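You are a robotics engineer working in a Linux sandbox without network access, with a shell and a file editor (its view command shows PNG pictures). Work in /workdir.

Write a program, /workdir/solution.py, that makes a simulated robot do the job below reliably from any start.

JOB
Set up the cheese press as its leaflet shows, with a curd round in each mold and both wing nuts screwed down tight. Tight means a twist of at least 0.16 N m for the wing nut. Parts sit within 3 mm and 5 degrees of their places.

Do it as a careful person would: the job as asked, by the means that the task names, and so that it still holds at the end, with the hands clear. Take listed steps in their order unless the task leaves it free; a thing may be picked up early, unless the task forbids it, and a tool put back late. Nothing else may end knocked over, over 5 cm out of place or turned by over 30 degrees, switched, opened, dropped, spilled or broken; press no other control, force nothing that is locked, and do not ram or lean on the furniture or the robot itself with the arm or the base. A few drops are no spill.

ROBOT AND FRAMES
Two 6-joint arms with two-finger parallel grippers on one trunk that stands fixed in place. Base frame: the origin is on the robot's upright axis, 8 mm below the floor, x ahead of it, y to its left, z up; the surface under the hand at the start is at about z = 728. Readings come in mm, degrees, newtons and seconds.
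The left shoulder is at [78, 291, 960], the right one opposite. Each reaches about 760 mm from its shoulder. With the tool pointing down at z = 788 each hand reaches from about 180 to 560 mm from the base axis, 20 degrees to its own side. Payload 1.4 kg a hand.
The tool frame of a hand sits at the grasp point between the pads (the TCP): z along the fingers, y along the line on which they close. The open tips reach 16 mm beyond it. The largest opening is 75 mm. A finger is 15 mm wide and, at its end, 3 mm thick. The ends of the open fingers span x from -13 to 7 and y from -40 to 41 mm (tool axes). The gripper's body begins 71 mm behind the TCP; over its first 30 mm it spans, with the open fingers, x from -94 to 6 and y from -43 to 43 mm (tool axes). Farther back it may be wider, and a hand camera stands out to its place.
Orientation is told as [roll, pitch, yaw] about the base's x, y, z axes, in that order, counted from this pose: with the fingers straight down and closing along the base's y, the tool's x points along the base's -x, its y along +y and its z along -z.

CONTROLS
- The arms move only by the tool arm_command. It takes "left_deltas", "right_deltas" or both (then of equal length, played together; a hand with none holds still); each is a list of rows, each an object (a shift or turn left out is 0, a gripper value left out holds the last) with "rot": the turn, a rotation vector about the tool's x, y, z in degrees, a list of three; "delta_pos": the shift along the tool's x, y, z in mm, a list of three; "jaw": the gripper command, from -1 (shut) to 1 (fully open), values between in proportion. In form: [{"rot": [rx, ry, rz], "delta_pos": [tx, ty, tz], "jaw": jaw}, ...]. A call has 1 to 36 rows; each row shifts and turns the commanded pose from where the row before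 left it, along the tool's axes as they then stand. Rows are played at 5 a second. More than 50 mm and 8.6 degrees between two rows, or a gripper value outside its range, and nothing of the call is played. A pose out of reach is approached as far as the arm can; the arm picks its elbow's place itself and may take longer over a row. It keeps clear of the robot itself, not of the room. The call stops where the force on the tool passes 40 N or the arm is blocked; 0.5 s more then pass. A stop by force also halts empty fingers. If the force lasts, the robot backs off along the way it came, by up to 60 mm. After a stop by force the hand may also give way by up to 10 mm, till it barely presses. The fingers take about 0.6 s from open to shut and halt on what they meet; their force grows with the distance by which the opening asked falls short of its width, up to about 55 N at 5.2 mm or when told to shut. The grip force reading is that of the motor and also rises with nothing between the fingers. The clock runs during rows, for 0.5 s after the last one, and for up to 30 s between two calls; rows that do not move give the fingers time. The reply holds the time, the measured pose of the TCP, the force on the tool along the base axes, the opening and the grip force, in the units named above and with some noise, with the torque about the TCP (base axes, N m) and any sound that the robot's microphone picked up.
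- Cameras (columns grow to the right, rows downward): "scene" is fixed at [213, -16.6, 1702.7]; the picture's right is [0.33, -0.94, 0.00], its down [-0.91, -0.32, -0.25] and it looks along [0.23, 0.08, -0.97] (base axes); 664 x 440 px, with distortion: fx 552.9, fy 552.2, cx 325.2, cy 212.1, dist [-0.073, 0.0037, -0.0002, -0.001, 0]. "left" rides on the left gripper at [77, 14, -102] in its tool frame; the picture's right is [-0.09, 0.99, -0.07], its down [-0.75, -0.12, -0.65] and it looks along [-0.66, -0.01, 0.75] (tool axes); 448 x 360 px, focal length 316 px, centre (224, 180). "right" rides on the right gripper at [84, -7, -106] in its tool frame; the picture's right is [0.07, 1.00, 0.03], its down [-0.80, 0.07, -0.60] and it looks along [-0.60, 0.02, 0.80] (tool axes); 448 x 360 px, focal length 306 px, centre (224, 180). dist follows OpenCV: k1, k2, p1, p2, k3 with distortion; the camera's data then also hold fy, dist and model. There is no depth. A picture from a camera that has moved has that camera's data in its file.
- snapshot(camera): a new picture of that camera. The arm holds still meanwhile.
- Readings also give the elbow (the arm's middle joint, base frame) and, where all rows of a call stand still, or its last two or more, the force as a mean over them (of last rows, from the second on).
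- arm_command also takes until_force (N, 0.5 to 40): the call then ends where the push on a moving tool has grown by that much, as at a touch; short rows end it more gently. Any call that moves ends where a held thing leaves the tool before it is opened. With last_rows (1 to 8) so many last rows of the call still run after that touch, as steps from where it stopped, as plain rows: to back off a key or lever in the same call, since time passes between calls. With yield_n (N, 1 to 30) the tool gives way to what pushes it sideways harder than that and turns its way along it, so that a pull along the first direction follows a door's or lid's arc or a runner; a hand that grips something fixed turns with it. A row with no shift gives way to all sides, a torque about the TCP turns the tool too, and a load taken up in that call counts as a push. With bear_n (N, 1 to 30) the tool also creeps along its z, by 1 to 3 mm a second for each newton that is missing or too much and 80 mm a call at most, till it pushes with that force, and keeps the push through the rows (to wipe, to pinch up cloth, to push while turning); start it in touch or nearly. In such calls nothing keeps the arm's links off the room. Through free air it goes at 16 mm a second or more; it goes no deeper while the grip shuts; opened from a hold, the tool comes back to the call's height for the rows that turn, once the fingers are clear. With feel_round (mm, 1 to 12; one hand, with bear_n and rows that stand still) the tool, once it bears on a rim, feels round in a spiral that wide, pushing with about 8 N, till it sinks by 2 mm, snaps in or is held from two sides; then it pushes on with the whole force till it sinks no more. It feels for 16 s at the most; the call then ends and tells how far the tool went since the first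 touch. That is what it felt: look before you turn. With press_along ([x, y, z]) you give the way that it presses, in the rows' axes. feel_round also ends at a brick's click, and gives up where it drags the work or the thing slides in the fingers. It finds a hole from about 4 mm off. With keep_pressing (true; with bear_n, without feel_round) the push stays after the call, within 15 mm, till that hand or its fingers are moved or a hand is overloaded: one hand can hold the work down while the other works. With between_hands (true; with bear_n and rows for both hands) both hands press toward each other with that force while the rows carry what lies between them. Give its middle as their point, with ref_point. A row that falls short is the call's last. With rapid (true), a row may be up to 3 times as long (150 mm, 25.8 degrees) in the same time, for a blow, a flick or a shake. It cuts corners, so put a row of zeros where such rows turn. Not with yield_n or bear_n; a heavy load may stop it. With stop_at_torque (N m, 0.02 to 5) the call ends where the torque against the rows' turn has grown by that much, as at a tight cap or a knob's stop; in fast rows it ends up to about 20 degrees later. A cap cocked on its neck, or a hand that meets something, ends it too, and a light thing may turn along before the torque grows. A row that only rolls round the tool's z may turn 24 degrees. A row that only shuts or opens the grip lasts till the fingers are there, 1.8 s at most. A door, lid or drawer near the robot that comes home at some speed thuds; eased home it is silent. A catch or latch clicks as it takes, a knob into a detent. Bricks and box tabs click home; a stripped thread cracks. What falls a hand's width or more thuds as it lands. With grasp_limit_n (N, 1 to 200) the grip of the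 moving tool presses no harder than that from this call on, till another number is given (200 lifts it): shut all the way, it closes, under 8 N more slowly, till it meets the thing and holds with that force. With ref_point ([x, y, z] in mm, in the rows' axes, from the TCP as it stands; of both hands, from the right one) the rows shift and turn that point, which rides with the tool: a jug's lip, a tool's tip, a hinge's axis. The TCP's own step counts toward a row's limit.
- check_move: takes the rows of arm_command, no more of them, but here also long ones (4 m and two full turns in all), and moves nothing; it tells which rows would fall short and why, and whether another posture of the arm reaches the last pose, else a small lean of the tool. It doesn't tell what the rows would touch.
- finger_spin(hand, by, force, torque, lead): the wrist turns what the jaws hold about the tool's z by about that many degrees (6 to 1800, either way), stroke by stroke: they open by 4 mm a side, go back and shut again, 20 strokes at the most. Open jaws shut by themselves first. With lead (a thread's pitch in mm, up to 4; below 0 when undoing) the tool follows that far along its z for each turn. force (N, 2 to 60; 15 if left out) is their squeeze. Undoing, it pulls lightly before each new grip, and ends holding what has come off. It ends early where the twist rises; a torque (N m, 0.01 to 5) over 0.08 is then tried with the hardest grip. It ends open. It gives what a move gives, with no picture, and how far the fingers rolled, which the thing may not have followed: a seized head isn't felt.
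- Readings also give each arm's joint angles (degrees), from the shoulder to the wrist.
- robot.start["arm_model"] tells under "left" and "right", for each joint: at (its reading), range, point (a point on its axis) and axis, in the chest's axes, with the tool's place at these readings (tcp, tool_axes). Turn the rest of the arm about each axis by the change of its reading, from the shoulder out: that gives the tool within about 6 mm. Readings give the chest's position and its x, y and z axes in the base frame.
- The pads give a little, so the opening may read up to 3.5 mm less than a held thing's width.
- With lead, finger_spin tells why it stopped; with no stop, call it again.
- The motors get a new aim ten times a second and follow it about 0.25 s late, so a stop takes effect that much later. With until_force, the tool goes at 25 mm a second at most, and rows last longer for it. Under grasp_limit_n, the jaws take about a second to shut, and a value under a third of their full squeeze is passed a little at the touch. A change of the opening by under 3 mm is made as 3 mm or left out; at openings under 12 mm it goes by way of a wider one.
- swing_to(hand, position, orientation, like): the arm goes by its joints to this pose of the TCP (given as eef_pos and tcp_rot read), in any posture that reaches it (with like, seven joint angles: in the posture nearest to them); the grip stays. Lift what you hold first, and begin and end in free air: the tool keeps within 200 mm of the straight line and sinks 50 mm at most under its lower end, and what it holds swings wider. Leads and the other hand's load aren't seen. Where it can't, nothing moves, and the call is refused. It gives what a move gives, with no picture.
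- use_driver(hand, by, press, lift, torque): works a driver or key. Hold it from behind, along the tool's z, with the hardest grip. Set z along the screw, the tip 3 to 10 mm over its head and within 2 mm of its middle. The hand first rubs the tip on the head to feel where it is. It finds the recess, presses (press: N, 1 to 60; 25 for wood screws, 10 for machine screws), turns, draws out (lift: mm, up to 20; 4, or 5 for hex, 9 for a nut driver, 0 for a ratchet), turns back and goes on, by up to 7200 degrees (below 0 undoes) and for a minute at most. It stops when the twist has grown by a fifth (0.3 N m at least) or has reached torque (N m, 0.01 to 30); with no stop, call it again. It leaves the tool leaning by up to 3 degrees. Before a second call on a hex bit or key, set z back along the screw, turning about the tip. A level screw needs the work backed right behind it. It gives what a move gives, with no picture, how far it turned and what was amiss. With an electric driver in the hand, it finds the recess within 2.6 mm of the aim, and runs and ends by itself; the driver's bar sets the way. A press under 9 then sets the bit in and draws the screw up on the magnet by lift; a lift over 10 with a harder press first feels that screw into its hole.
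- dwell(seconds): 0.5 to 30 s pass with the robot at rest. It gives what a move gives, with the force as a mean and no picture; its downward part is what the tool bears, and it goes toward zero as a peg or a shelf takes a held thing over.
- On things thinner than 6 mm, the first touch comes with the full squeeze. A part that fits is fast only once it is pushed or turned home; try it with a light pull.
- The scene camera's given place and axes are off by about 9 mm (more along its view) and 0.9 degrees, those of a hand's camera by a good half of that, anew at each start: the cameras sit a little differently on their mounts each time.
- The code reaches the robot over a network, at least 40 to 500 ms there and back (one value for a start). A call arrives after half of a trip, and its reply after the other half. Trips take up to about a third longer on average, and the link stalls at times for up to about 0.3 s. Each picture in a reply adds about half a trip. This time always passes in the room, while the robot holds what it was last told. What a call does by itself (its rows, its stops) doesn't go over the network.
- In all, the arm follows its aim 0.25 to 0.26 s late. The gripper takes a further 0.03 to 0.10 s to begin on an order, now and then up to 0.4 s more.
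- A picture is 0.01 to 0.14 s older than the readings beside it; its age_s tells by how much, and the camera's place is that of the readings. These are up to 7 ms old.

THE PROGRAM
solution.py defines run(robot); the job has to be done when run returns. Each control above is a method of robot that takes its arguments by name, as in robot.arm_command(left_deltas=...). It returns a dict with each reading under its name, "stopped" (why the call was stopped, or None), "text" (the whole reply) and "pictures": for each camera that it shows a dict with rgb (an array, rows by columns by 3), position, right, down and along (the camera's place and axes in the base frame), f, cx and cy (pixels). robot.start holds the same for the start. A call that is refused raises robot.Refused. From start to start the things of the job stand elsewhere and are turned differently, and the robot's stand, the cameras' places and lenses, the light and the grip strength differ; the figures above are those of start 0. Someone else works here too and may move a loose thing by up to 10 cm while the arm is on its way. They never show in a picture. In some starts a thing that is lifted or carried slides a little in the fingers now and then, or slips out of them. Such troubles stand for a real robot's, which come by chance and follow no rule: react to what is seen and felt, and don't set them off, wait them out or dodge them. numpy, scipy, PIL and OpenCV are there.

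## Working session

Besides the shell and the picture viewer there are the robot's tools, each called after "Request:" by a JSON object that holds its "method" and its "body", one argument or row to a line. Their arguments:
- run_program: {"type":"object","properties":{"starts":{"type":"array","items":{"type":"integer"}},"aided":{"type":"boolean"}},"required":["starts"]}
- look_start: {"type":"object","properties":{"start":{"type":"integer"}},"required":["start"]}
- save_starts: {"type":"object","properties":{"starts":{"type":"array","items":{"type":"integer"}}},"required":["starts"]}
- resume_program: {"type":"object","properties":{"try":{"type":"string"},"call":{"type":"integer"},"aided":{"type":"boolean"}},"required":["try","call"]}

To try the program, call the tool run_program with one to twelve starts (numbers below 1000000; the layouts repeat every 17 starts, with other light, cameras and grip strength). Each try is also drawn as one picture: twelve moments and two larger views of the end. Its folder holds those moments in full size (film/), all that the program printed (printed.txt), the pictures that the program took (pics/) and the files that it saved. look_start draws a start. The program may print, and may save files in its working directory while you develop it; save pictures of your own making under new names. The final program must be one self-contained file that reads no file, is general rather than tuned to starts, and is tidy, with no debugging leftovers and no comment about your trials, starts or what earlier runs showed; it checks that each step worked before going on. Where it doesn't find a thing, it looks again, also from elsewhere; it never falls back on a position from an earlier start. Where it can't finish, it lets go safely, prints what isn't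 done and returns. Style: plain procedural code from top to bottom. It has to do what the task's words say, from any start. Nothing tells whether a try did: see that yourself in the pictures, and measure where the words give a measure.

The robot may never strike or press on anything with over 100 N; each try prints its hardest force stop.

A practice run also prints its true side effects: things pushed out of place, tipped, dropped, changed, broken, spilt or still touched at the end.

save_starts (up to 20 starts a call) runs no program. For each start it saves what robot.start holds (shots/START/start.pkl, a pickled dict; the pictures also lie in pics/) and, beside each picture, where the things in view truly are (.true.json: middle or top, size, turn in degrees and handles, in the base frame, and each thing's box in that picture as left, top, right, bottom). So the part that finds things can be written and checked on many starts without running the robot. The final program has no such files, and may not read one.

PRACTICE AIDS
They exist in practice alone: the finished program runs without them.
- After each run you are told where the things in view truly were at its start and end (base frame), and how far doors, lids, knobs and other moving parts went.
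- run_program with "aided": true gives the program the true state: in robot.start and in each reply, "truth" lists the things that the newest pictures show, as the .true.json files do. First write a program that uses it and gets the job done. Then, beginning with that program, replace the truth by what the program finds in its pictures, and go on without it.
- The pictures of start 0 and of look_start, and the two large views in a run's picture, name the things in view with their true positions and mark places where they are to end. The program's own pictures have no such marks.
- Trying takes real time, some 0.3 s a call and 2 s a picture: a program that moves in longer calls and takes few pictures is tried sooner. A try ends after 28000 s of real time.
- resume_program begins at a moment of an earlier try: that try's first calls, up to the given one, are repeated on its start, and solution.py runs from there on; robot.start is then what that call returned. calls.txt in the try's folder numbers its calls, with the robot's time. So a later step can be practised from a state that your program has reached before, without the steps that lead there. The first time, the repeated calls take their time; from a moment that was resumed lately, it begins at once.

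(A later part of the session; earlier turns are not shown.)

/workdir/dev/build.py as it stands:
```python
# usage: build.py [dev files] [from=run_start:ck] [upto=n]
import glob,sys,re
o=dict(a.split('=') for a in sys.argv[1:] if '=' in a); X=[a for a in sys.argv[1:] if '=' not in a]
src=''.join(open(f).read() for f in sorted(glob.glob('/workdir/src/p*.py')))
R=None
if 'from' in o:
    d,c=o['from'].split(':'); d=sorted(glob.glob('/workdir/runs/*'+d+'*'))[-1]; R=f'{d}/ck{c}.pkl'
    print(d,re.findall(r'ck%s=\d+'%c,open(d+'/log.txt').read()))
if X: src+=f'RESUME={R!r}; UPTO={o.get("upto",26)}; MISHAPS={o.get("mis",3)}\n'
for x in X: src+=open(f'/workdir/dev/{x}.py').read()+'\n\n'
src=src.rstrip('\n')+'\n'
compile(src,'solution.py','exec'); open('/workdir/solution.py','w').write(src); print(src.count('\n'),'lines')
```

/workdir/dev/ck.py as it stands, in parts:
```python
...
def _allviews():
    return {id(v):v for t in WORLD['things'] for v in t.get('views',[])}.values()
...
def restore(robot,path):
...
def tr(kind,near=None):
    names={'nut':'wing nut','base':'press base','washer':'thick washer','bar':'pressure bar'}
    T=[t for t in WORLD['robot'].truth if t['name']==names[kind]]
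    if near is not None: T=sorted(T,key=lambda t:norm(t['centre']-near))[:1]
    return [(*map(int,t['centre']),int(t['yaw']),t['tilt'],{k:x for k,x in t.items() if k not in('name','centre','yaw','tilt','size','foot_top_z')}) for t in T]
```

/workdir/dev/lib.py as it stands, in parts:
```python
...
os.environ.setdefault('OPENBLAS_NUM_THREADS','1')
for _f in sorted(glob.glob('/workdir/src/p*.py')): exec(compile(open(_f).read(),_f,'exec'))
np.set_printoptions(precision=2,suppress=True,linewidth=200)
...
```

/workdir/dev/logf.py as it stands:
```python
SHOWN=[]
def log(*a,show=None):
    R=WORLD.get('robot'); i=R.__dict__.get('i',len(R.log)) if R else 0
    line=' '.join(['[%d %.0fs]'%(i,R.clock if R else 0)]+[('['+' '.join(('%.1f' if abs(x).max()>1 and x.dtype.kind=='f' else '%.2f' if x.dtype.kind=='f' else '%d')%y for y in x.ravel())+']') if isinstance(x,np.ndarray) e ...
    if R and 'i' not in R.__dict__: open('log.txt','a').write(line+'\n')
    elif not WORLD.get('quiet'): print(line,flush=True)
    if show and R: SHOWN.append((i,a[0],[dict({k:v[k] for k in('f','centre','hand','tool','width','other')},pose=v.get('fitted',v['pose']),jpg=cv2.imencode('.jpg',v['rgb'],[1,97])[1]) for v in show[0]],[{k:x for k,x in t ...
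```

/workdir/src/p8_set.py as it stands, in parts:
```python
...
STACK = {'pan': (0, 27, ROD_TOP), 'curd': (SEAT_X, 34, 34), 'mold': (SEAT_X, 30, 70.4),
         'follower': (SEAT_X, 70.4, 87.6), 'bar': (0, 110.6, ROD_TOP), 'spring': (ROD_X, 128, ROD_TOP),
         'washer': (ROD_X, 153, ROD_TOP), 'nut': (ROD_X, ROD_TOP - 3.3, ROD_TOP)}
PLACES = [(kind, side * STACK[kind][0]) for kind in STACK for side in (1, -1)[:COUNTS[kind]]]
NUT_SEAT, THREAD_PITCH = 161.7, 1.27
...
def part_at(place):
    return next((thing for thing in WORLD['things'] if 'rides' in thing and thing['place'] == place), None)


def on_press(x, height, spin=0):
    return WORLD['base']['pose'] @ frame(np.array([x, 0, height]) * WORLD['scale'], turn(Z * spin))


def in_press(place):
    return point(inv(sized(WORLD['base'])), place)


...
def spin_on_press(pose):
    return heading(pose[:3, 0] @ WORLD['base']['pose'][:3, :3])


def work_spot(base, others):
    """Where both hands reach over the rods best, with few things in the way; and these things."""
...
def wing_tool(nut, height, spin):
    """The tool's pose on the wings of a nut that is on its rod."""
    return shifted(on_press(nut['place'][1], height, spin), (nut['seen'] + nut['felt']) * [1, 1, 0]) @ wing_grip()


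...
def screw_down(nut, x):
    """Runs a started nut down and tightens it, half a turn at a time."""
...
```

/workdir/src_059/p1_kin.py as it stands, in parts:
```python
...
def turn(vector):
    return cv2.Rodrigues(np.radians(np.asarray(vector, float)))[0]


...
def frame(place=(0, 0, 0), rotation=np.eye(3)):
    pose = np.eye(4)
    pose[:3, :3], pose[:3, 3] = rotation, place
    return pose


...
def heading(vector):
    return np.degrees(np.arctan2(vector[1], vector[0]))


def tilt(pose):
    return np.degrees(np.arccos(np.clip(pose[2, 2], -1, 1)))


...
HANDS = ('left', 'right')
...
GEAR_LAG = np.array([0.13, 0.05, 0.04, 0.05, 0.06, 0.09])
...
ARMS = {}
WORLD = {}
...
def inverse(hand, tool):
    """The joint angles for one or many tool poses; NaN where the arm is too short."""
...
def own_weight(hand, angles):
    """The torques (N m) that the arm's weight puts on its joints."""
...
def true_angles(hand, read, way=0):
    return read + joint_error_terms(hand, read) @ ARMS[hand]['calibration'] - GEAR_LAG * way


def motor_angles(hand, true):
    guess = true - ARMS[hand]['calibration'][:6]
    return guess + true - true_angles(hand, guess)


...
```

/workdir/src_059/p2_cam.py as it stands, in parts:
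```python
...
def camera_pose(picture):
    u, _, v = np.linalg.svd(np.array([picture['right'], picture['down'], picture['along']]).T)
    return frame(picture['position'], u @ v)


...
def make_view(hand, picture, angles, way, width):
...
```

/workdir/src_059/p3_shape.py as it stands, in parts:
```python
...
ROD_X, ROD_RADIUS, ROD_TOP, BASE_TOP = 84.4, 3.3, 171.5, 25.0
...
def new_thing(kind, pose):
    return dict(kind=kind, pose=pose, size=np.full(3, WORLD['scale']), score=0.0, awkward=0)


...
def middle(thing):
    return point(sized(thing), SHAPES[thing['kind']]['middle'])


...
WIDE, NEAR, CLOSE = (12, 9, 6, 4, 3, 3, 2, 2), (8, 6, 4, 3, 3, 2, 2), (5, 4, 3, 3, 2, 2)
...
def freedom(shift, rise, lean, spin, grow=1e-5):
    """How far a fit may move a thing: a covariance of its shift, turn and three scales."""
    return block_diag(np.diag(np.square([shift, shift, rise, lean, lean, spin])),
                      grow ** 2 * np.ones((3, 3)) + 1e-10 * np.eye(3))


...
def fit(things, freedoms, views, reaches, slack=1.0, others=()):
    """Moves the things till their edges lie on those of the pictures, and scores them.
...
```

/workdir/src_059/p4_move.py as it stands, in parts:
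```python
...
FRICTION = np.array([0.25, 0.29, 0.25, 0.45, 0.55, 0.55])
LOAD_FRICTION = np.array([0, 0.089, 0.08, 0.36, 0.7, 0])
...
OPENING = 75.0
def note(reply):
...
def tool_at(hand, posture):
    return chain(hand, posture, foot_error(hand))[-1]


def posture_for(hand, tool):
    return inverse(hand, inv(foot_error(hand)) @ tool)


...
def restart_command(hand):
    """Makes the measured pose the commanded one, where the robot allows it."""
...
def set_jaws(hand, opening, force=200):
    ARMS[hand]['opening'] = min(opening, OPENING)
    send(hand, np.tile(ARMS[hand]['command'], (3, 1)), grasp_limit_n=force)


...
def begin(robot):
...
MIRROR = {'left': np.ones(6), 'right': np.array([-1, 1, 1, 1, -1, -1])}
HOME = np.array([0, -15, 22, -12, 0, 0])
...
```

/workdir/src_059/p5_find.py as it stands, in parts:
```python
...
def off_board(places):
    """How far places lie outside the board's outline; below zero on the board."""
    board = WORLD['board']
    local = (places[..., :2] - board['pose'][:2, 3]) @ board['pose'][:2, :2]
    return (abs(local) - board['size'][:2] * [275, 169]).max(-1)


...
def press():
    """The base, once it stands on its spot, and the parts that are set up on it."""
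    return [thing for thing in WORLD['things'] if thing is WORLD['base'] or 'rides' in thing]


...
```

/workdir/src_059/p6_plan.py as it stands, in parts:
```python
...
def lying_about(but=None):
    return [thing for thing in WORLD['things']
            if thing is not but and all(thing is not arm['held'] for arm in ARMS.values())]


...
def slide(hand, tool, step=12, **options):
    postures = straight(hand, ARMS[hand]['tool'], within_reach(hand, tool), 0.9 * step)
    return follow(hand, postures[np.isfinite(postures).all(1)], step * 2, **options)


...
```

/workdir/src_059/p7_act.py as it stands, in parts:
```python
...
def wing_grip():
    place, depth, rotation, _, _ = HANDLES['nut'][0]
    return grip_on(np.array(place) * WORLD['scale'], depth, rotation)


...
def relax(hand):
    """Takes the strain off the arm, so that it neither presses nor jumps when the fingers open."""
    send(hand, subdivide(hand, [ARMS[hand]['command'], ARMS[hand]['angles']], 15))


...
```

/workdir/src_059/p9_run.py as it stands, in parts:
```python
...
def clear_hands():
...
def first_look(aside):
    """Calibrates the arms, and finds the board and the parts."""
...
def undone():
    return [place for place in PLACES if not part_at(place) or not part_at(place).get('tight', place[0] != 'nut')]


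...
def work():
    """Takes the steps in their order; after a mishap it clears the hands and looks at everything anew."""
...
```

```bash
cd /workdir/dev; cat > t122.py <<'E'
from lib import *
import lib,json,warnings; warnings.simplefilter('ignore')
G=lib.__dict__; D='/workdir/runs/060_start243/pics/'
class R: start=pickle.load(open('/workdir/shots/243/start.pkl','rb'))
begin(R); WORLD['robot']=None; WORLD['quiet']=True
prev={h:HOME*MIRROR[h] for h in HANDS}
def load(n,width=75):
    h=n.split('_')[1]; p=json.load(open(D+n+'.json')); p['rgb']=cv2.imread(D+n+'.png')[...,::-1].copy(); a=ARMS[h]
    q=inverse(h,camera_pose(p)@inv(a['mount'])); way=np.clip((q-prev[h])/.5,-1,1); prev[h]=q
    a.update(angles=q,way=way,width=width); a['posture']=true_angles(h,q,way); a['tool']=tool_at(h,a['posture'])
    return make_view(h,p,q,way,width)
def _survey(aside):
    V=[]
    for h,ns in (('left',(5,7,10,12,15,17,20,23,25,28,30,33)),('right',(36,39,41,44,46,49,52,54,57,59,62,64))):
        for g in HANDS: ARMS[g]['tool']=tool_at(g,HOME*MIRROR[g]*1.)
        V+=[load('%03d_%s'%(n,h)) for n in ns]
    return V
G.update(survey=_survey,set_jaws=lambda *a:None,look_round=lambda:[])
first_look(0)
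T=WORLD['things']; print([(t['kind'],middle(t).round().tolist()) for t in T],WORLD['scale'],flush=True)
base=[t for t in T if t['kind']=='base'][0]; spot,_=work_spot(base,lying_about(base))
base['pose']=spot@frame(rotation=turn(Z*180*(spot[1,0]<0))); base['views']=[]; WORLD['base']=base
nut=min([t for t in T if t['kind']=='nut'],key=lambda t:norm(middle(t)-[301,183,736]))
WORLD['things']=[base,*[dict(new_thing(k,on_press(x,STACK[k][1]-6*(k=='nut'))),rides=base,place=(k,x),views=[],worth=.8) for k,x in PLACES[:-1]],nut]
print('spot',middle(base),heading(base['pose'][:3,0]),off_board(middle(base)))
v=load('891_left',62)
for _ in range(3):
    fit(press(),[freedom(5,2,.3,4)]*len(press()),[v],WIDE,.2); print(middle(base),heading(base['pose'][:3,0]),[round(p['score'],2) for p in press()])
for u in _allviews():
    for k in ('looks','colour','edges','bins'): u.pop(k,None)
WORLD['calls']=843
pickle.dump((ARMS,{k:x for k,x in WORLD.items() if k not in('robot','survey')}),open('cache/s243.pkl','wb')); print('saved')
E
sed -i 's/for u in _allviews()/for u in lib._allviews()/' t122.py
cat > x12.py <<E
import time as _t
class Enough(BaseException): pass
DEADLINE=$(python -c "import time;print(int(time.time())+66*60)")
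_travel,_stroke,_track,_look=travel,stroke,track_press,look
TAIL=[1]; T0=_t.time()
def look(hand):
    if 0<_t.time()-DEADLINE<7200 or _t.time()-T0>1320: raise Enough()
    return _look(hand)
def travel(hand,*g,rest=2):
    if not (TAIL and hand=='left'): return _travel(hand,*g,rest=rest)
    TAIL.pop(); nut=part_at(('nut',ROD_X)); first=spin_on_press(tool_at(hand,g[0])@inv(wing_grip()))
    for s in (first-90,first): slide(hand,wing_tool(nut,max(nut['height'],NUT_SEAT)+3,s),24,rest=2*(s==first))
def stroke(hand,nut,x,spin,last):
    _stroke(hand,nut,x,spin,last)
    if x<0 and nut['height']<NUT_SEAT+2.2: nut['drags']=True
def track_press(hand,*a):
    v=_track(hand,*a)
    try: log('track',hand,middle(WORLD['base']),heading(WORLD['base']['pose'][:3,0]),tr('base'))
    except Exception as e: log('track',e)
    return v
def run(robot):
    restore(robot,'/workdir/dev/cache/s243.pkl'); note(robot.start)
    L,x=ARMS['left'],ROD_X; nut=part_at(('nut',x)); L['opening']=0
    ARMS['right'].update(command=ARMS['right']['angles'],adrift=True,opening=ARMS['right']['width'] if ARMS['right']['width']<74 else OPENING)
    pose=L['tool']@inv(wing_grip()); spin=spin_on_press(pose); height=max(in_press(pose[:3,3])[2],NUT_SEAT)
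    log('start',in_press(pose[:3,3]),tilt(pose),L['torque'],L['force'],L['width'])
    nut.update(height=height,twists=[.08]*60+[L['torque'][2]],felt=np.zeros(3),seen=(pose-on_press(x,height))[:3,3])
    before,now=(posture_for('left',wing_tool(nut,height,s)) for s in (spin+15,spin))
    L['way']=np.clip((now-before)/.15,-1,1)
    L['command']=motor_angles('left',now)+(GEAR_LAG+FRICTION+LOAD_FRICTION*abs(own_weight('left',now)))*L['way']
    try:
        stroke('left',nut,x,spin,spin-30); log('after',nut.get('drags'),nut.get('tight'))
        relax('left'); set_jaws('left',62); restart_command('left')
        nut.update(drags=True,tight=False)
        screw_down(nut,x); print('left nut tight')
        work(); clear_hands(); print('undone',undone())
    except Enough: print('time up')
E
timeout 200 python t122.py 2>&1 | tail -12 | cut -c1-900; python build.py logf ck x12 rec
```

```text
[('base', [634.0, 30.0, 818.0]), ('pan', [442.0, -57.0, 746.0]), ('bar', [390.0, -25.0, 743.0]), ('curd', [503.0, 141.0, 753.0]), ('curd', [568.0, -244.0, 752.0]), ('mold', [649.0, -237.0, 761.0]), ('mold', [621.0, -81.0, 761.0]), ('follower', [543.0, -116.0, 755.0]), ('follower', [491.0, 224.0, 754.0]), ('spring', [361.0, 213.0, 746.0]), ('spring', [386.0, -148.0, 746.0]), ('washer', [427.0, 169.0, 737.0]), ('washer', [401.0, -200.0, 737.0]), ('nut', [308.0, 186.0, 730.0]), ('nut', [430.0, -235.0, 744.0])] 0.9825276740645678
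spot [390.    -3.   818.36] 90.0 -45.53342144444932
[390.53  -1.43 821.3 ] 90.47368847599569 [np.float64(0.37), np.float64(0.62), np.float64(0.01), np.float64(0.0), np.float64(0.49), np.float64(0.43), np.float64(0.38), np.float64(0.07), np.float64(0.73), np.float64(0.08), np.float64(0.0), np.float64(0.46), np.float64(0.0), np.float64(0.27)]
[390.45  -1.46 821.47] 90.43438159682987 [np.float64(0.36), np.float64(0.61), np.float64(0.01), np.float64(0.0), np.float64(0.51), np.float64(0.42), np.float64(0.38), np.float64(0.09), np.float64(0.73), np.float64(0.08), np.float64(0.0), np.float64(0.46), np.float64(0.0), np.float64(0.28)]
[390.46  -1.45 821.41] 90.41058411510225 [np.float64(0.35), np.float64(0.62), np.float64(0.01), np.float64(0.0), np.float64(0.51), np.float64(0.42), np.float64(0.38), np.float64(0.09), np.float64(0.73), np.float64(0.08), np.float64(0.0), np.float64(0.47), np.float64(0.0), np.float64(0.28)]
saved
2631 lines
```

Request:
{"method": "resume_program", "body": {
  "try": "060_start243",
  "call": 843,
  "aided": true
}}

```text
start 243: the program ran to its end; ended at 1642 s after 8 calls; force stops 0; side effects: the hand isn't clear of press washer; picture: runs/062_start243/film.png
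truly, at the start (base frame, mm): press base middle [629.0, 26.0, 824.0], turned -171.0 degrees; drip pan middle [435.0, -60.0, 751.0], turned -92.0 degrees; pressure bar middle [383.0, -29.0, 749.0], turned 88.0 degrees; curd round middle [497.0, 137.0, 758.0], turned -93.0 degrees; cheese mold middle [613.0, -85.0, 769.0], turned -87.0 degrees; wooden follower middle [484.0, 220.0, 760.0], turned -36.0 degrees; blue spring middle [354.0, 210.0, 753.0], turned -28.0 degrees; thick washer middle [420.0, 165.0, 745.0], turned -162.0 degrees; curd round middle [561.0, -248.0, 758.0], turned 158.0 degrees; cheese mold middle [640.0, -241.0, 769.0], turned -2.0 degrees; wooden follower middle [536.0, -121.0, 760.0], turned -75.0 degrees; blue spring middle [379.0, -152.0, 753.0], turned 149.0 degrees; thick washer middle [394.0, -204.0, 745.0], turned -40.0 degrees; wing nut middle [301.0, 183.0, 736.0], turned -26.0 degrees; wing nut middle [423.0, -240.0, 750.0], turned 118.0 degrees; pepper shaker middle [342.0, -559.0, 757.0], turned -131.0 degrees
truly, at the end (base frame, mm): press base middle [364.0, -12.0, 825.0], turned -101.0 degrees; drip pan middle [363.0, -12.0, 777.0], turned 79.0 degrees; pressure bar middle [363.0, -11.0, 859.0], turned -101.0 degrees; curd round middle [369.0, 19.0, 792.0], turned -90.0 degrees; cheese mold middle [368.0, 21.0, 799.0], turned 146.0 degrees; wooden follower middle [368.0, 22.0, 830.0], turned -76.0 degrees; blue spring middle [380.0, 72.0, 880.0], turned -158.0 degrees; thick washer middle [380.0, 70.0, 896.0], turned 38.0 degrees; curd round middle [354.0, -44.0, 792.0], turned -81.0 degrees; blue spring middle [348.0, -92.0, 880.0], turned -50.0 degrees; thick washer middle [348.0, -94.0, 896.0], turned 110.0 degrees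; wing nut middle [301.0, 183.0, 736.0], turned -26.0 degrees; wing nut middle [380.0, 70.0, 911.0], turned 141.0 degrees; blue work board middle [494.0, -19.0, 734.0], turned -88.0 degrees; folded red t-shirt middle [414.0, 380.0, 759.0], turned -87.0 degrees; napkin middle [414.0, -404.0, 748.0], its own corners [[488.0, -343.0, 734.0], [335.0, -331.0, 733.0], [370.0, -476.0, 733.0], [498.0, -484.0, 745.0]], 25% lying open
time up
real 28 s, robot 28 s
```

```bash
cd /workdir; grep DEADLINE= dev/x12.py; cat runs/062_start243/log.txt | cut -c1-250; stat -c %y runs/062_start243/solution.py runs/062_start243/printed.txt; ls runs | tail -3; wc -l solution.py
```

```text
DEADLINE=1799235641
[0 0s] start [83.1 0.9 160.6] 0.91 [0.08 0.27 0.26] [5.2 -3.8 0.3] 38.40
[1 1628s] twist 62 161.68 0.29 [5.6 -5.4 1.0] [0.7 -0.3 -1.2] 38.40 [-0.01 0.01]
[2 1630s] twist 57 161.66 0.20 [5.2 -6.0 0.9] [-0.4 2.4 -1.0] 38.40 [-0.01 -0.01]
[3 1631s] twist 52 161.65 0.21 [3.7 -7.0 2.1] [-1.8 5.4 -1.2] 38.40 [-0.03 -0.05]
[3 1631s] after True False
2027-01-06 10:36:39.259871665 +0000
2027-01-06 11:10:41.445420906 +0000
060_start252
060_start281
062_start243
2631 solution.py
```

```bash
cd /workdir/dev; sed -i 's/if 0<_t.time()-DEADLINE<7200 or _t.time()-T0>1320/if _t.time()-T0>1260/' x12.py; sed -i "s|^def run(robot):|def run(robot):\n    global T0; T0=_t.time()|" x12.py; grep -n "T0" x12.py; python build.py logf ck x12 rec
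```

```text
5:TAIL=[1]; T0=_t.time()
7:    if _t.time()-T0>1260: raise Enough()
22:    global T0; T0=_t.time()
2632 lines
```

Request:
{"method": "resume_program", "body": {
  "try": "060_start243",
  "call": 843,
  "aided": true
}}

```text
start 243: the program ran to its end; ended at 2396 s after 350 calls; force stops 0; side effects: the hand isn't clear of press washer; picture: runs/063_start243/film.png
truly, at the start (base frame, mm): press base middle [629.0, 26.0, 824.0], turned -171.0 degrees; drip pan middle [435.0, -60.0, 751.0], turned -92.0 degrees; pressure bar middle [383.0, -29.0, 749.0], turned 88.0 degrees; curd round middle [497.0, 137.0, 758.0], turned -93.0 degrees; cheese mold middle [613.0, -85.0, 769.0], turned -87.0 degrees; wooden follower middle [484.0, 220.0, 760.0], turned -36.0 degrees; blue spring middle [354.0, 210.0, 753.0], turned -28.0 degrees; thick washer middle [420.0, 165.0, 745.0], turned -162.0 degrees; curd round middle [561.0, -248.0, 758.0], turned 158.0 degrees; cheese mold middle [640.0, -241.0, 769.0], turned -2.0 degrees; wooden follower middle [536.0, -121.0, 760.0], turned -75.0 degrees; blue spring middle [379.0, -152.0, 753.0], turned 149.0 degrees; thick washer middle [394.0, -204.0, 745.0], turned -40.0 degrees; wing nut middle [301.0, 183.0, 736.0], turned -26.0 degrees; wing nut middle [423.0, -240.0, 750.0], turned 118.0 degrees; pepper shaker middle [342.0, -559.0, 757.0], turned -131.0 degrees
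truly, at the end (base frame, mm): press base middle [368.0, -13.0, 825.0], turned -99.0 degrees; drip pan middle [368.0, -13.0, 777.0], turned 81.0 degrees; pressure bar middle [369.0, -12.0, 859.0], turned -99.0 degrees; cheese mold middle [373.0, 20.0, 799.0], turned 149.0 degrees; wooden follower middle [372.0, 21.0, 830.0], turned -73.0 degrees; thick washer middle [381.0, 70.0, 896.0], turned 40.0 degrees; cheese mold middle [363.0, -45.0, 799.0], turned -81.0 degrees; wooden follower middle [362.0, -44.0, 830.0], turned 20.0 degrees; blue spring middle [357.0, -94.0, 880.0], turned -49.0 degrees; thick washer middle [356.0, -95.0, 896.0], turned 113.0 degrees; wing nut middle [356.0, -95.0, 911.0], turned 18.0 degrees; wing nut middle [381.0, 70.0, 911.0], turned 135.0 degrees; blue work board middle [494.0, -19.0, 734.0], turned -88.0 degrees; folded red t-shirt middle [414.0, 380.0, 759.0], turned -87.0 degrees; folded yellow t-shirt middle [412.0, 383.0, 738.0], turned -90.0 degrees; napkin middle [414.0, -404.0, 748.0], its own corners [[488.0, -343.0, 734.0], [335.0, -331.0, 733.0], [370.0, -476.0, 733.0], [498.0, -484.0, 745.0]], 25% lying open
left nut tight
time up
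real 1295 s, robot 1265 s
```

```bash
cd /workdir; grep -v "^\[[0-9]* [0-9]*s\] \(take\|goal\|direct\)" runs/063_start243/log.txt | head -24 | cut -c1-200; echo ...; tail -42 runs/063_start243/log.txt | cut -c1-180; cd dev; python final.py; diff final_059.py ../solution.py
```

```text
[0 0s] start [83.1 0.9 160.6] 0.91 [0.08 0.27 0.26] [5.2 -3.8 0.3] 38.40
[1 1628s] twist 62 161.68 0.28 [5.8 -6.0 0.9] [0.8 0.0 -1.1] 38.40 [-0.01 0.00]
[2 1629s] twist 57 161.66 0.25 [5.0 -5.6 1.0] [-0.3 1.5 -1.1] 38.40 [-0.01 -0.01]
[3 1631s] twist 52 161.65 0.20 [3.7 -6.0 1.4] [-0.9 4.4 -1.1] 38.40 [-0.03 -0.04]
[3 1631s] after True False
[9 1642s] track left [372.3 -3.8 820.3] 79.24 [(365, -11, 825, -101, 0, {})]
[9 1642s] steady right 15.00 0
[12 1649s] track right [371.6 -3.9 818.9] 79.78 [(365, -11, 825, -101, 0, {})]
[16 1655s] track left [371.1 -8.0 821.0] 79.34 [(365, -11, 825, -101, 0, {})]
[16 1655s] stroke 215 62 [84.9 0.1 161.7] 0.62 0.37 [370.9 -8.2 821.2] 79.34
[20 1671s] twist 57 161.63 0.33 [4.3 -2.2 0.3] [0.8 -0.9 -1.1] 38.40 [0.00 0.01]
[21 1673s] twist 52 161.61 0.33 [4.4 -3.0 1.4] [1.1 -0.6 -1.0] 38.40 [-0.00 0.02]
[31 1699s] still nut [1.4 -0.0 -0.0] [0.51 0.55 0.62 0.60 0.56 0.55 0.55] 67 0.997
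[33 1702s] still nut [-0.31 0.15 0.09] [0.55 0.62 0.60 0.56 0.54 0.56 0.56] 60 0.997
[34 1704s] at [-1.2 1.5 -0.4]
[35 1710s] closed nut 11.90 12.28
[38 1713s] grip nut [-1.8 -0.3 -0.6] [0.0 14.9 -1.6] [0.65] [31]
[38 1713s] meeting [514.4 65.9 844.2] [0.36 -0.78 -0.50] [0.35 0.61 -0.71] [44.0 44.0 10.1 26.4] 10
[40 1720s] grip nut [0.70 -0.00 -0.22] [-1.0 -0.1 -2.6] [0.64] [32]
[42 1726s] still nut [1.5 -1.9 -0.5] [0.61 0.55] 48 0.997
[44 1728s] still nut [-0.6 1.5 -0.0] [0.58 0.56 0.63] 44 0.996
[47 1734s] at [1.2 -2.0 0.1]
[48 1736s] closed nut 38.80 39.30
[53 1741s] grip nut [-0.26 -0.13 -0.40] [0.9 1.0 -0.3] [0.65 0.60] [64 54]
...
[292 2281s] track right [373.8 -7.4 819.7] 80.48 [(367, -12, 825, -99, 0, {})]
[292 2281s] stroke 295 297 [-85.4 0.4 163.6] 0.61 0.67 [374.0 -6.9 819.9] 80.57
[295 2288s] twist 252 164.00 0.09 [-4.8 -2.6 0.1] [-0.02 -0.88 -0.30] 38.40 [0.04 -0.14]
[296 2291s] twist 207 163.84 0.09 [5.2 3.8 0.5] [0.60 -0.15 -0.47] 38.40 [0.05 -0.18]
[297 2293s] twist 192 163.78 0.05 [4.7 2.7 1.5] [0.13 -0.26 -0.55] 38.40 [0.05 -0.19]
[298 2294s] twist 177 163.73 0.07 [5.1 3.2 0.1] [-0.01 -0.03 -0.52] 38.40 [0.05 -0.19]
[299 2296s] twist 162 163.68 0.08 [4.3 2.6 0.7] [-0.12 0.08 -0.54] 38.40 [0.05 -0.19]
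[300 2298s] twist 147 163.62 0.06 [4.1 1.6 -0.2] [-0.56 0.94 -0.44] 38.40 [0.08 -0.20]
[301 2300s] twist 132 163.57 0.06 [3.7 1.8 1.4] [-1.1 0.5 -0.5] 38.40 [0.11 -0.20]
[302 2302s] twist 117 163.52 0.06 [3.5 2.1 -0.1] [-1.4 0.6 -0.6] 38.40 [0.15 -0.20]
[307 2312s] track right [375.0 -8.3 819.9] 81.02 [(367, -12, 825, -99, 0, {})]
[307 2312s] steady left 15.00 12
[309 2318s] track left [375.1 -8.2 820.1] 81.00 [(367, -12, 825, -99, 0, {})]
[312 2322s] track right [374.9 -8.3 819.7] 81.06 [(367, -12, 825, -99, 0, {})]
[312 2322s] stroke 295 298 [-85.3 0.3 163.0] 0.62 0.67 [375.1 -7.9 820.1] 81.04
[315 2328s] twist 283 163.47 0.04 [-3.9 -1.9 0.5] [-0.14 -0.13 -0.50] 38.40 [0.14 -0.21]
[316 2330s] twist 268 163.41 0.07 [-5.1 -2.4 -0.7] [-0.38 -0.41 -0.39] 38.40 [0.13 -0.22]
[317 2332s] twist 253 163.36 0.07 [-3.2 -1.6 0.1] [-0.28 -0.37 -0.37] 38.40 [0.12 -0.22]
[318 2334s] twist 238 163.31 0.09 [-5.7 -3.7 -0.9] [-0.40 -0.59 -0.42] 38.40 [0.11 -0.22]
[319 2335s] twist 223 163.25 0.04 [-5.8 -3.9 0.2] [-0.33 -0.67 -0.54] 38.40 [0.09 -0.22]
[320 2337s] twist 208 163.20 0.10 [6.3 3.3 1.3] [-0.28 -0.95 -0.38] 38.40 [0.07 -0.23]
[321 2339s] twist 193 163.15 0.06 [4.2 2.4 -0.4] [-0.25 -0.63 -0.35] 38.40 [0.06 -0.23]
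[322 2341s] twist 178 163.10 0.05 [4.3 1.8 0.2] [-0.26 -0.73 -0.42] 38.40 [0.04 -0.22]
[323 2343s] twist 163 163.04 0.05 [4.9 2.1 0.5] [-0.43 0.40 -0.51] 38.40 [0.06 -0.22]
[324 2345s] twist 148 162.99 0.07 [4.4 2.4 1.3] [-0.71 0.29 -0.48] 38.40 [0.07 -0.21]
[325 2346s] twist 133 162.94 0.07 [3.4 1.9 0.2] [-1.3 0.3 -0.4] 38.40 [0.10 -0.21]
[326 2348s] twist 118 162.88 0.06 [3.3 1.9 0.3] [-1.8 0.1 -0.3] 38.40 [0.14 -0.20]
[327 2350s] twist 115 162.87 0.05 [4.3 1.8 0.1] [-1.6 -0.1 -0.4] 38.40 [0.15 -0.19]
[332 2360s] track right [375.5 -8.3 819.5] 81.36 [(368, -13, 825, -99, 0, {})]
[332 2360s] stroke 295 295 [-85.0 -0.1 162.3] 0.58 0.66 [375.6 -8.0 819.8] 81.39
[335 2365s] twist 280 162.82 0.07 [-5.5 -3.1 -3.1] [0.0 -0.3 1.2] 38.40 [0.15 -0.20]
[336 2367s] twist 265 162.77 0.04 [-5.8 -3.6 -1.9] [0.0 -0.2 1.2] 38.40 [0.15 -0.21]
[337 2369s] twist 250 162.71 0.06 [-4.3 -2.4 -1.3] [-0.0 -0.2 1.1] 38.40 [0.14 -0.21]
[338 2371s] twist 235 162.66 0.05 [-5.3 -1.9 -1.7] [-0.2 -0.2 1.1] 38.40 [0.13 -0.21]
[339 2373s] twist 220 162.61 0.08 [-5.7 -3.5 -1.8] [-0.0 -0.2 1.4] 38.40 [0.13 -0.21]
[340 2374s] twist 205 162.56 0.10 [4.9 3.0 2.0] [0.1 -0.1 1.2] 38.40 [0.13 -0.21]
[341 2376s] twist 190 162.50 0.10 [4.8 3.3 0.7] [0.1 -0.1 1.2] 38.40 [0.12 -0.22]
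[342 2378s] twist 175 162.45 0.05 [4.8 3.3 1.1] [0.1 -0.1 1.2] 38.40 [0.12 -0.22]
[343 2380s] twist 160 162.40 0.07 [5.7 3.2 1.1] [0.1 0.2 1.0] 38.40 [0.12 -0.22]
[344 2382s] twist 145 162.34 0.06 [3.7 2.6 1.3] [-0.0 -0.1 1.1] 38.40 [0.12 -0.22]
[345 2384s] twist 130 162.29 0.10 [3.8 2.8 1.0] [0.24 0.26 0.95] 38.40 [0.12 -0.23]
[346 2386s] twist 115 162.24 0.29 [4.1 1.5 1.3] [0.45 0.09 0.94] 38.40 [0.11 -0.24]
undefined set() long 0
2492 lines
2220c2220,2221
<     The aim gives way to where the rod pushes the hand, so as not to rock the press.
---
>     The aim gives way to where the rod pushes the hand, so as not to rock the press. A twist that rises and
>     then stalls short of tight means that the nut drags the press round, and ends the stroke.
2233c2234,2271
<         nut['tight'] = np.clip(twists[-6:] - np.median(twists) - TIGHT, 0, 0.1).sum() > 0.16
---
>         extra = twists[-6:] - np.median(twists)
>         nut['tight'] = np.clip(extra - TIGHT, 0, 0.1).sum() > 0.16
>         if not nut.get('drags') and min(extra[-4], extra[-4:].mean()) > TIGHT / 2 and extra[-1] < 1.25 * TIGHT:
>             nut['drags'] = True
>             return
> 
> 
> def track_press(hand, x=0, turns=(0,)):
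>     """Fits the press to a new picture, starting from the best of some clockwise turns about x. Gives the picture."""
>     view, pivot, poses, trials = look(hand), on_press(x, 0), [part['pose'] for part in press()], []
>     for turned in turns:
>         for part, pose in zip(press(), poses):
>             part['pose'] = pivot @ frame(rotation=turn(Z * -turned)) @ inv(pivot) @ pose
>         fit(press(), [freedom(3, 1.5, 0.3, 4)] * len(press()), [view], WIDE, 0.2)
>         trials.append((sum(part['scores'] @ part['shown'] for part in press()), [part['pose'] for part in press()]))
>     for part, pose in zip(press(), max(trials, key=lambda trial: trial[0])[1]):
>         part['pose'] = pose
>     return view
> 
> 
> def steady(hand, x):
>     """Sets the fingers loosely astride the bar's end by the rod at x, so that the press cannot turn."""
>     tools = np.array([on_press(x * along, STACK['bar'][1] + 9) @ grip_on(0 * Z, 3, turn(Z * spin) @ turn(Y * pitch))
>                       for along in (1, 1.1) for spin in (0, 180) for pitch in range(-80, 81, 10)])
>     stages = posture_for(hand, np.array([shifted(tools, back * way_out(tools)) for back in (0, 25, 50)]))
>     worth = np.minimum(room(hand, stages).min(0), 15)
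>     for stage in stages:
>         if worth.max() > 0:
>             worth[worth > 0] = np.minimum(worth[worth > 0], clearance(hand, stage[worth > 0], 66, lying_about()))
>     if worth.max() < 3:
>         raise RuntimeError('the press cannot be steadied')
>     grip = inv(on_press(x, 0)) @ tools[worth.argmax()]
>     ARMS[hand]['opening'] = 66
>     travel(hand, stages[-1, worth.argmax()], rest=3)
>     track_press(hand)
>     if arrive(hand, on_press(x, 0) @ grip, 2):
>         raise RuntimeError('the fingers do not get astride the bar')
>     set_jaws(hand, HANDLES['bar'][0][3] * WORLD['scale'] + 5)
2241c2279,2281
<     first = spins[room(hand, posture_for(hand, np.array(tools))).min(0).argmax()]
---
>     postures = posture_for(hand, np.array(tools))
>     best = room(hand, postures).min(0).argmax()
>     first, steadied = spins[best], False
2247,2248c2287,2292
<         view = look(hand)
<         fit(press(), [freedom(3, 1.5, 0.3, 4)] * len(press()), [view], WIDE, 0.2)
---
>         if nut.get('drags') and not steadied:
>             track_press(hand, x, range(0, 25, 4))
>             ARMS[hand]['ahead'] = [posture for posture in postures[:, best] if np.isfinite(posture).all()]
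>             steady(OTHER[hand], -x)
>             ARMS[hand]['ahead'], steadied = [], True
>         view = track_press(hand)
2265a2310,2313
>             if steadied:
>                 set_jaws(OTHER[hand], 52)
>                 withdraw(OTHER[hand])
>                 park(OTHER[hand])
```

View /workdir/runs/063_start243/film.png

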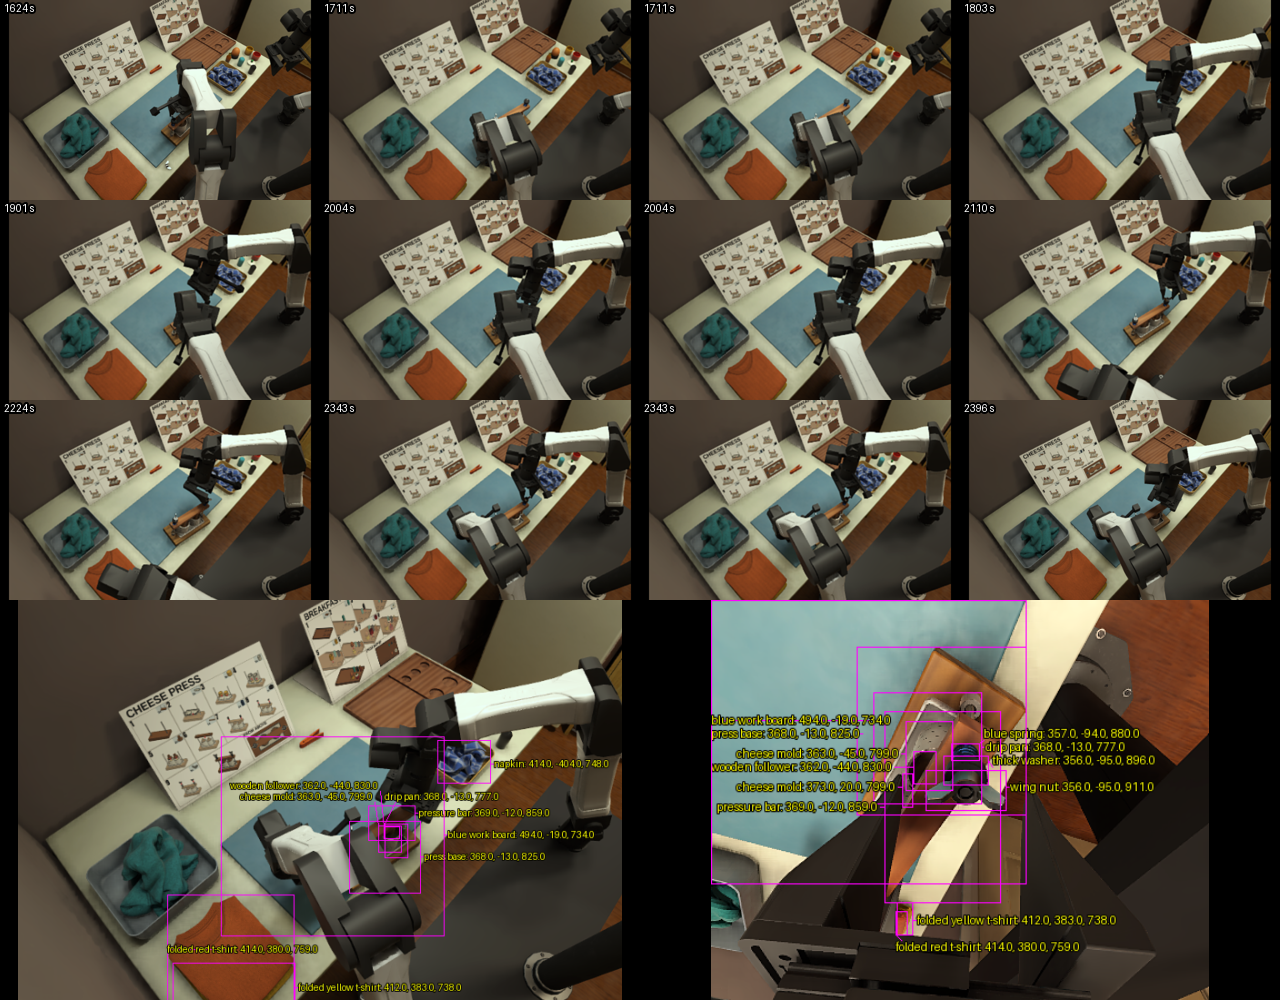

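```bash
cd /workdir/dev; cp ../solution.py final_063.py; cp -r ../src ../src_063; sed "s#glob.glob('/workdir/src/p\*.py')#['/workdir/solution.py']#" lib.py > libf.py; grep -c solution.py libf.py
for f in dry t121; do sed 's/from lib import/from libf import/; s/^import lib$/import libf as lib/' $f.py > ${f}f.py; done
(timeout 60 python t121f.py 051_start247 045_start209 > /tmp/a.txt 2>&1 &); timeout 200 python dryf.py 051_start247:0 2>&1 | tail -4; cat /tmp/a.txt; echo
grep -n "open(\|truth\|pickle\|RESUME\|[^.]log(" ../solution.py; python -c "import sys; sys.dont_write_bytecode=True; sys.path.insert(0,'/workdir'); import solution; print(solution.run)"; wc -l ../solution.py
```

```text
1
051_start247:0
   FAIL ('nut', -84.4) no hand gets at a nut ['set_up', 'start_nut', 'fetch', 'take']
   cpu 62 s, motion 1072 s, undone 1
051_start247 15 84.4 [342.  -8. 807.] 75051_start247 18 -84.4 [392. -17. 807.] 73045_start209 14 84.4 [372.  30. 819.] 63045_start209 16 -84.4 [415.  11. 820.] 63
<function run at 0x7f5636cac7c0>
2492 ../solution.py
```

```bash
cd /workdir/dev; sed "s#/workdir/solution.py#/workdir/dev/final_059.py#" libf.py > libo.py; sed 's/libf/libo/' dryf.py > dryo.py
(timeout 200 python dryo.py 051_start247:0 056_start247:0 > /tmp/old.txt 2>&1 &); timeout 200 python dryf.py 056_start247:0 056_start264:0 > /tmp/new.txt 2>&1; sleep 5; echo OLD; cat /tmp/old.txt | cut -c1-160; echo NEW; cat /tmp/new.txt | cut -c1-160; echo; cat ../runs/051_start247/printed.txt | cut -c1-160 | tail -5; cmp ../solution.py final_063.py && echo final-in-place
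```

```text
OLD
051_start247:0
   FAIL ('nut', -84.4) no hand gets at a nut ['set_up', 'start_nut', 'fetch', 'take']
   cpu 65 s, motion 1072 s, undone 1
NEW
056_start247:0
   cpu 61 s, motion 1515 s, undone 0
056_start264:0
   cpu 64 s, motion 1511 s, undone 0

Mishap at step 1: the base slid in the fingers.
Mishap at step 1: the base does not come down.
Mishap at step 17: a nut is not where it was.
The press is set up and both wing nuts are tight.
real 3480 s, robot 3031 s
final-in-place
```

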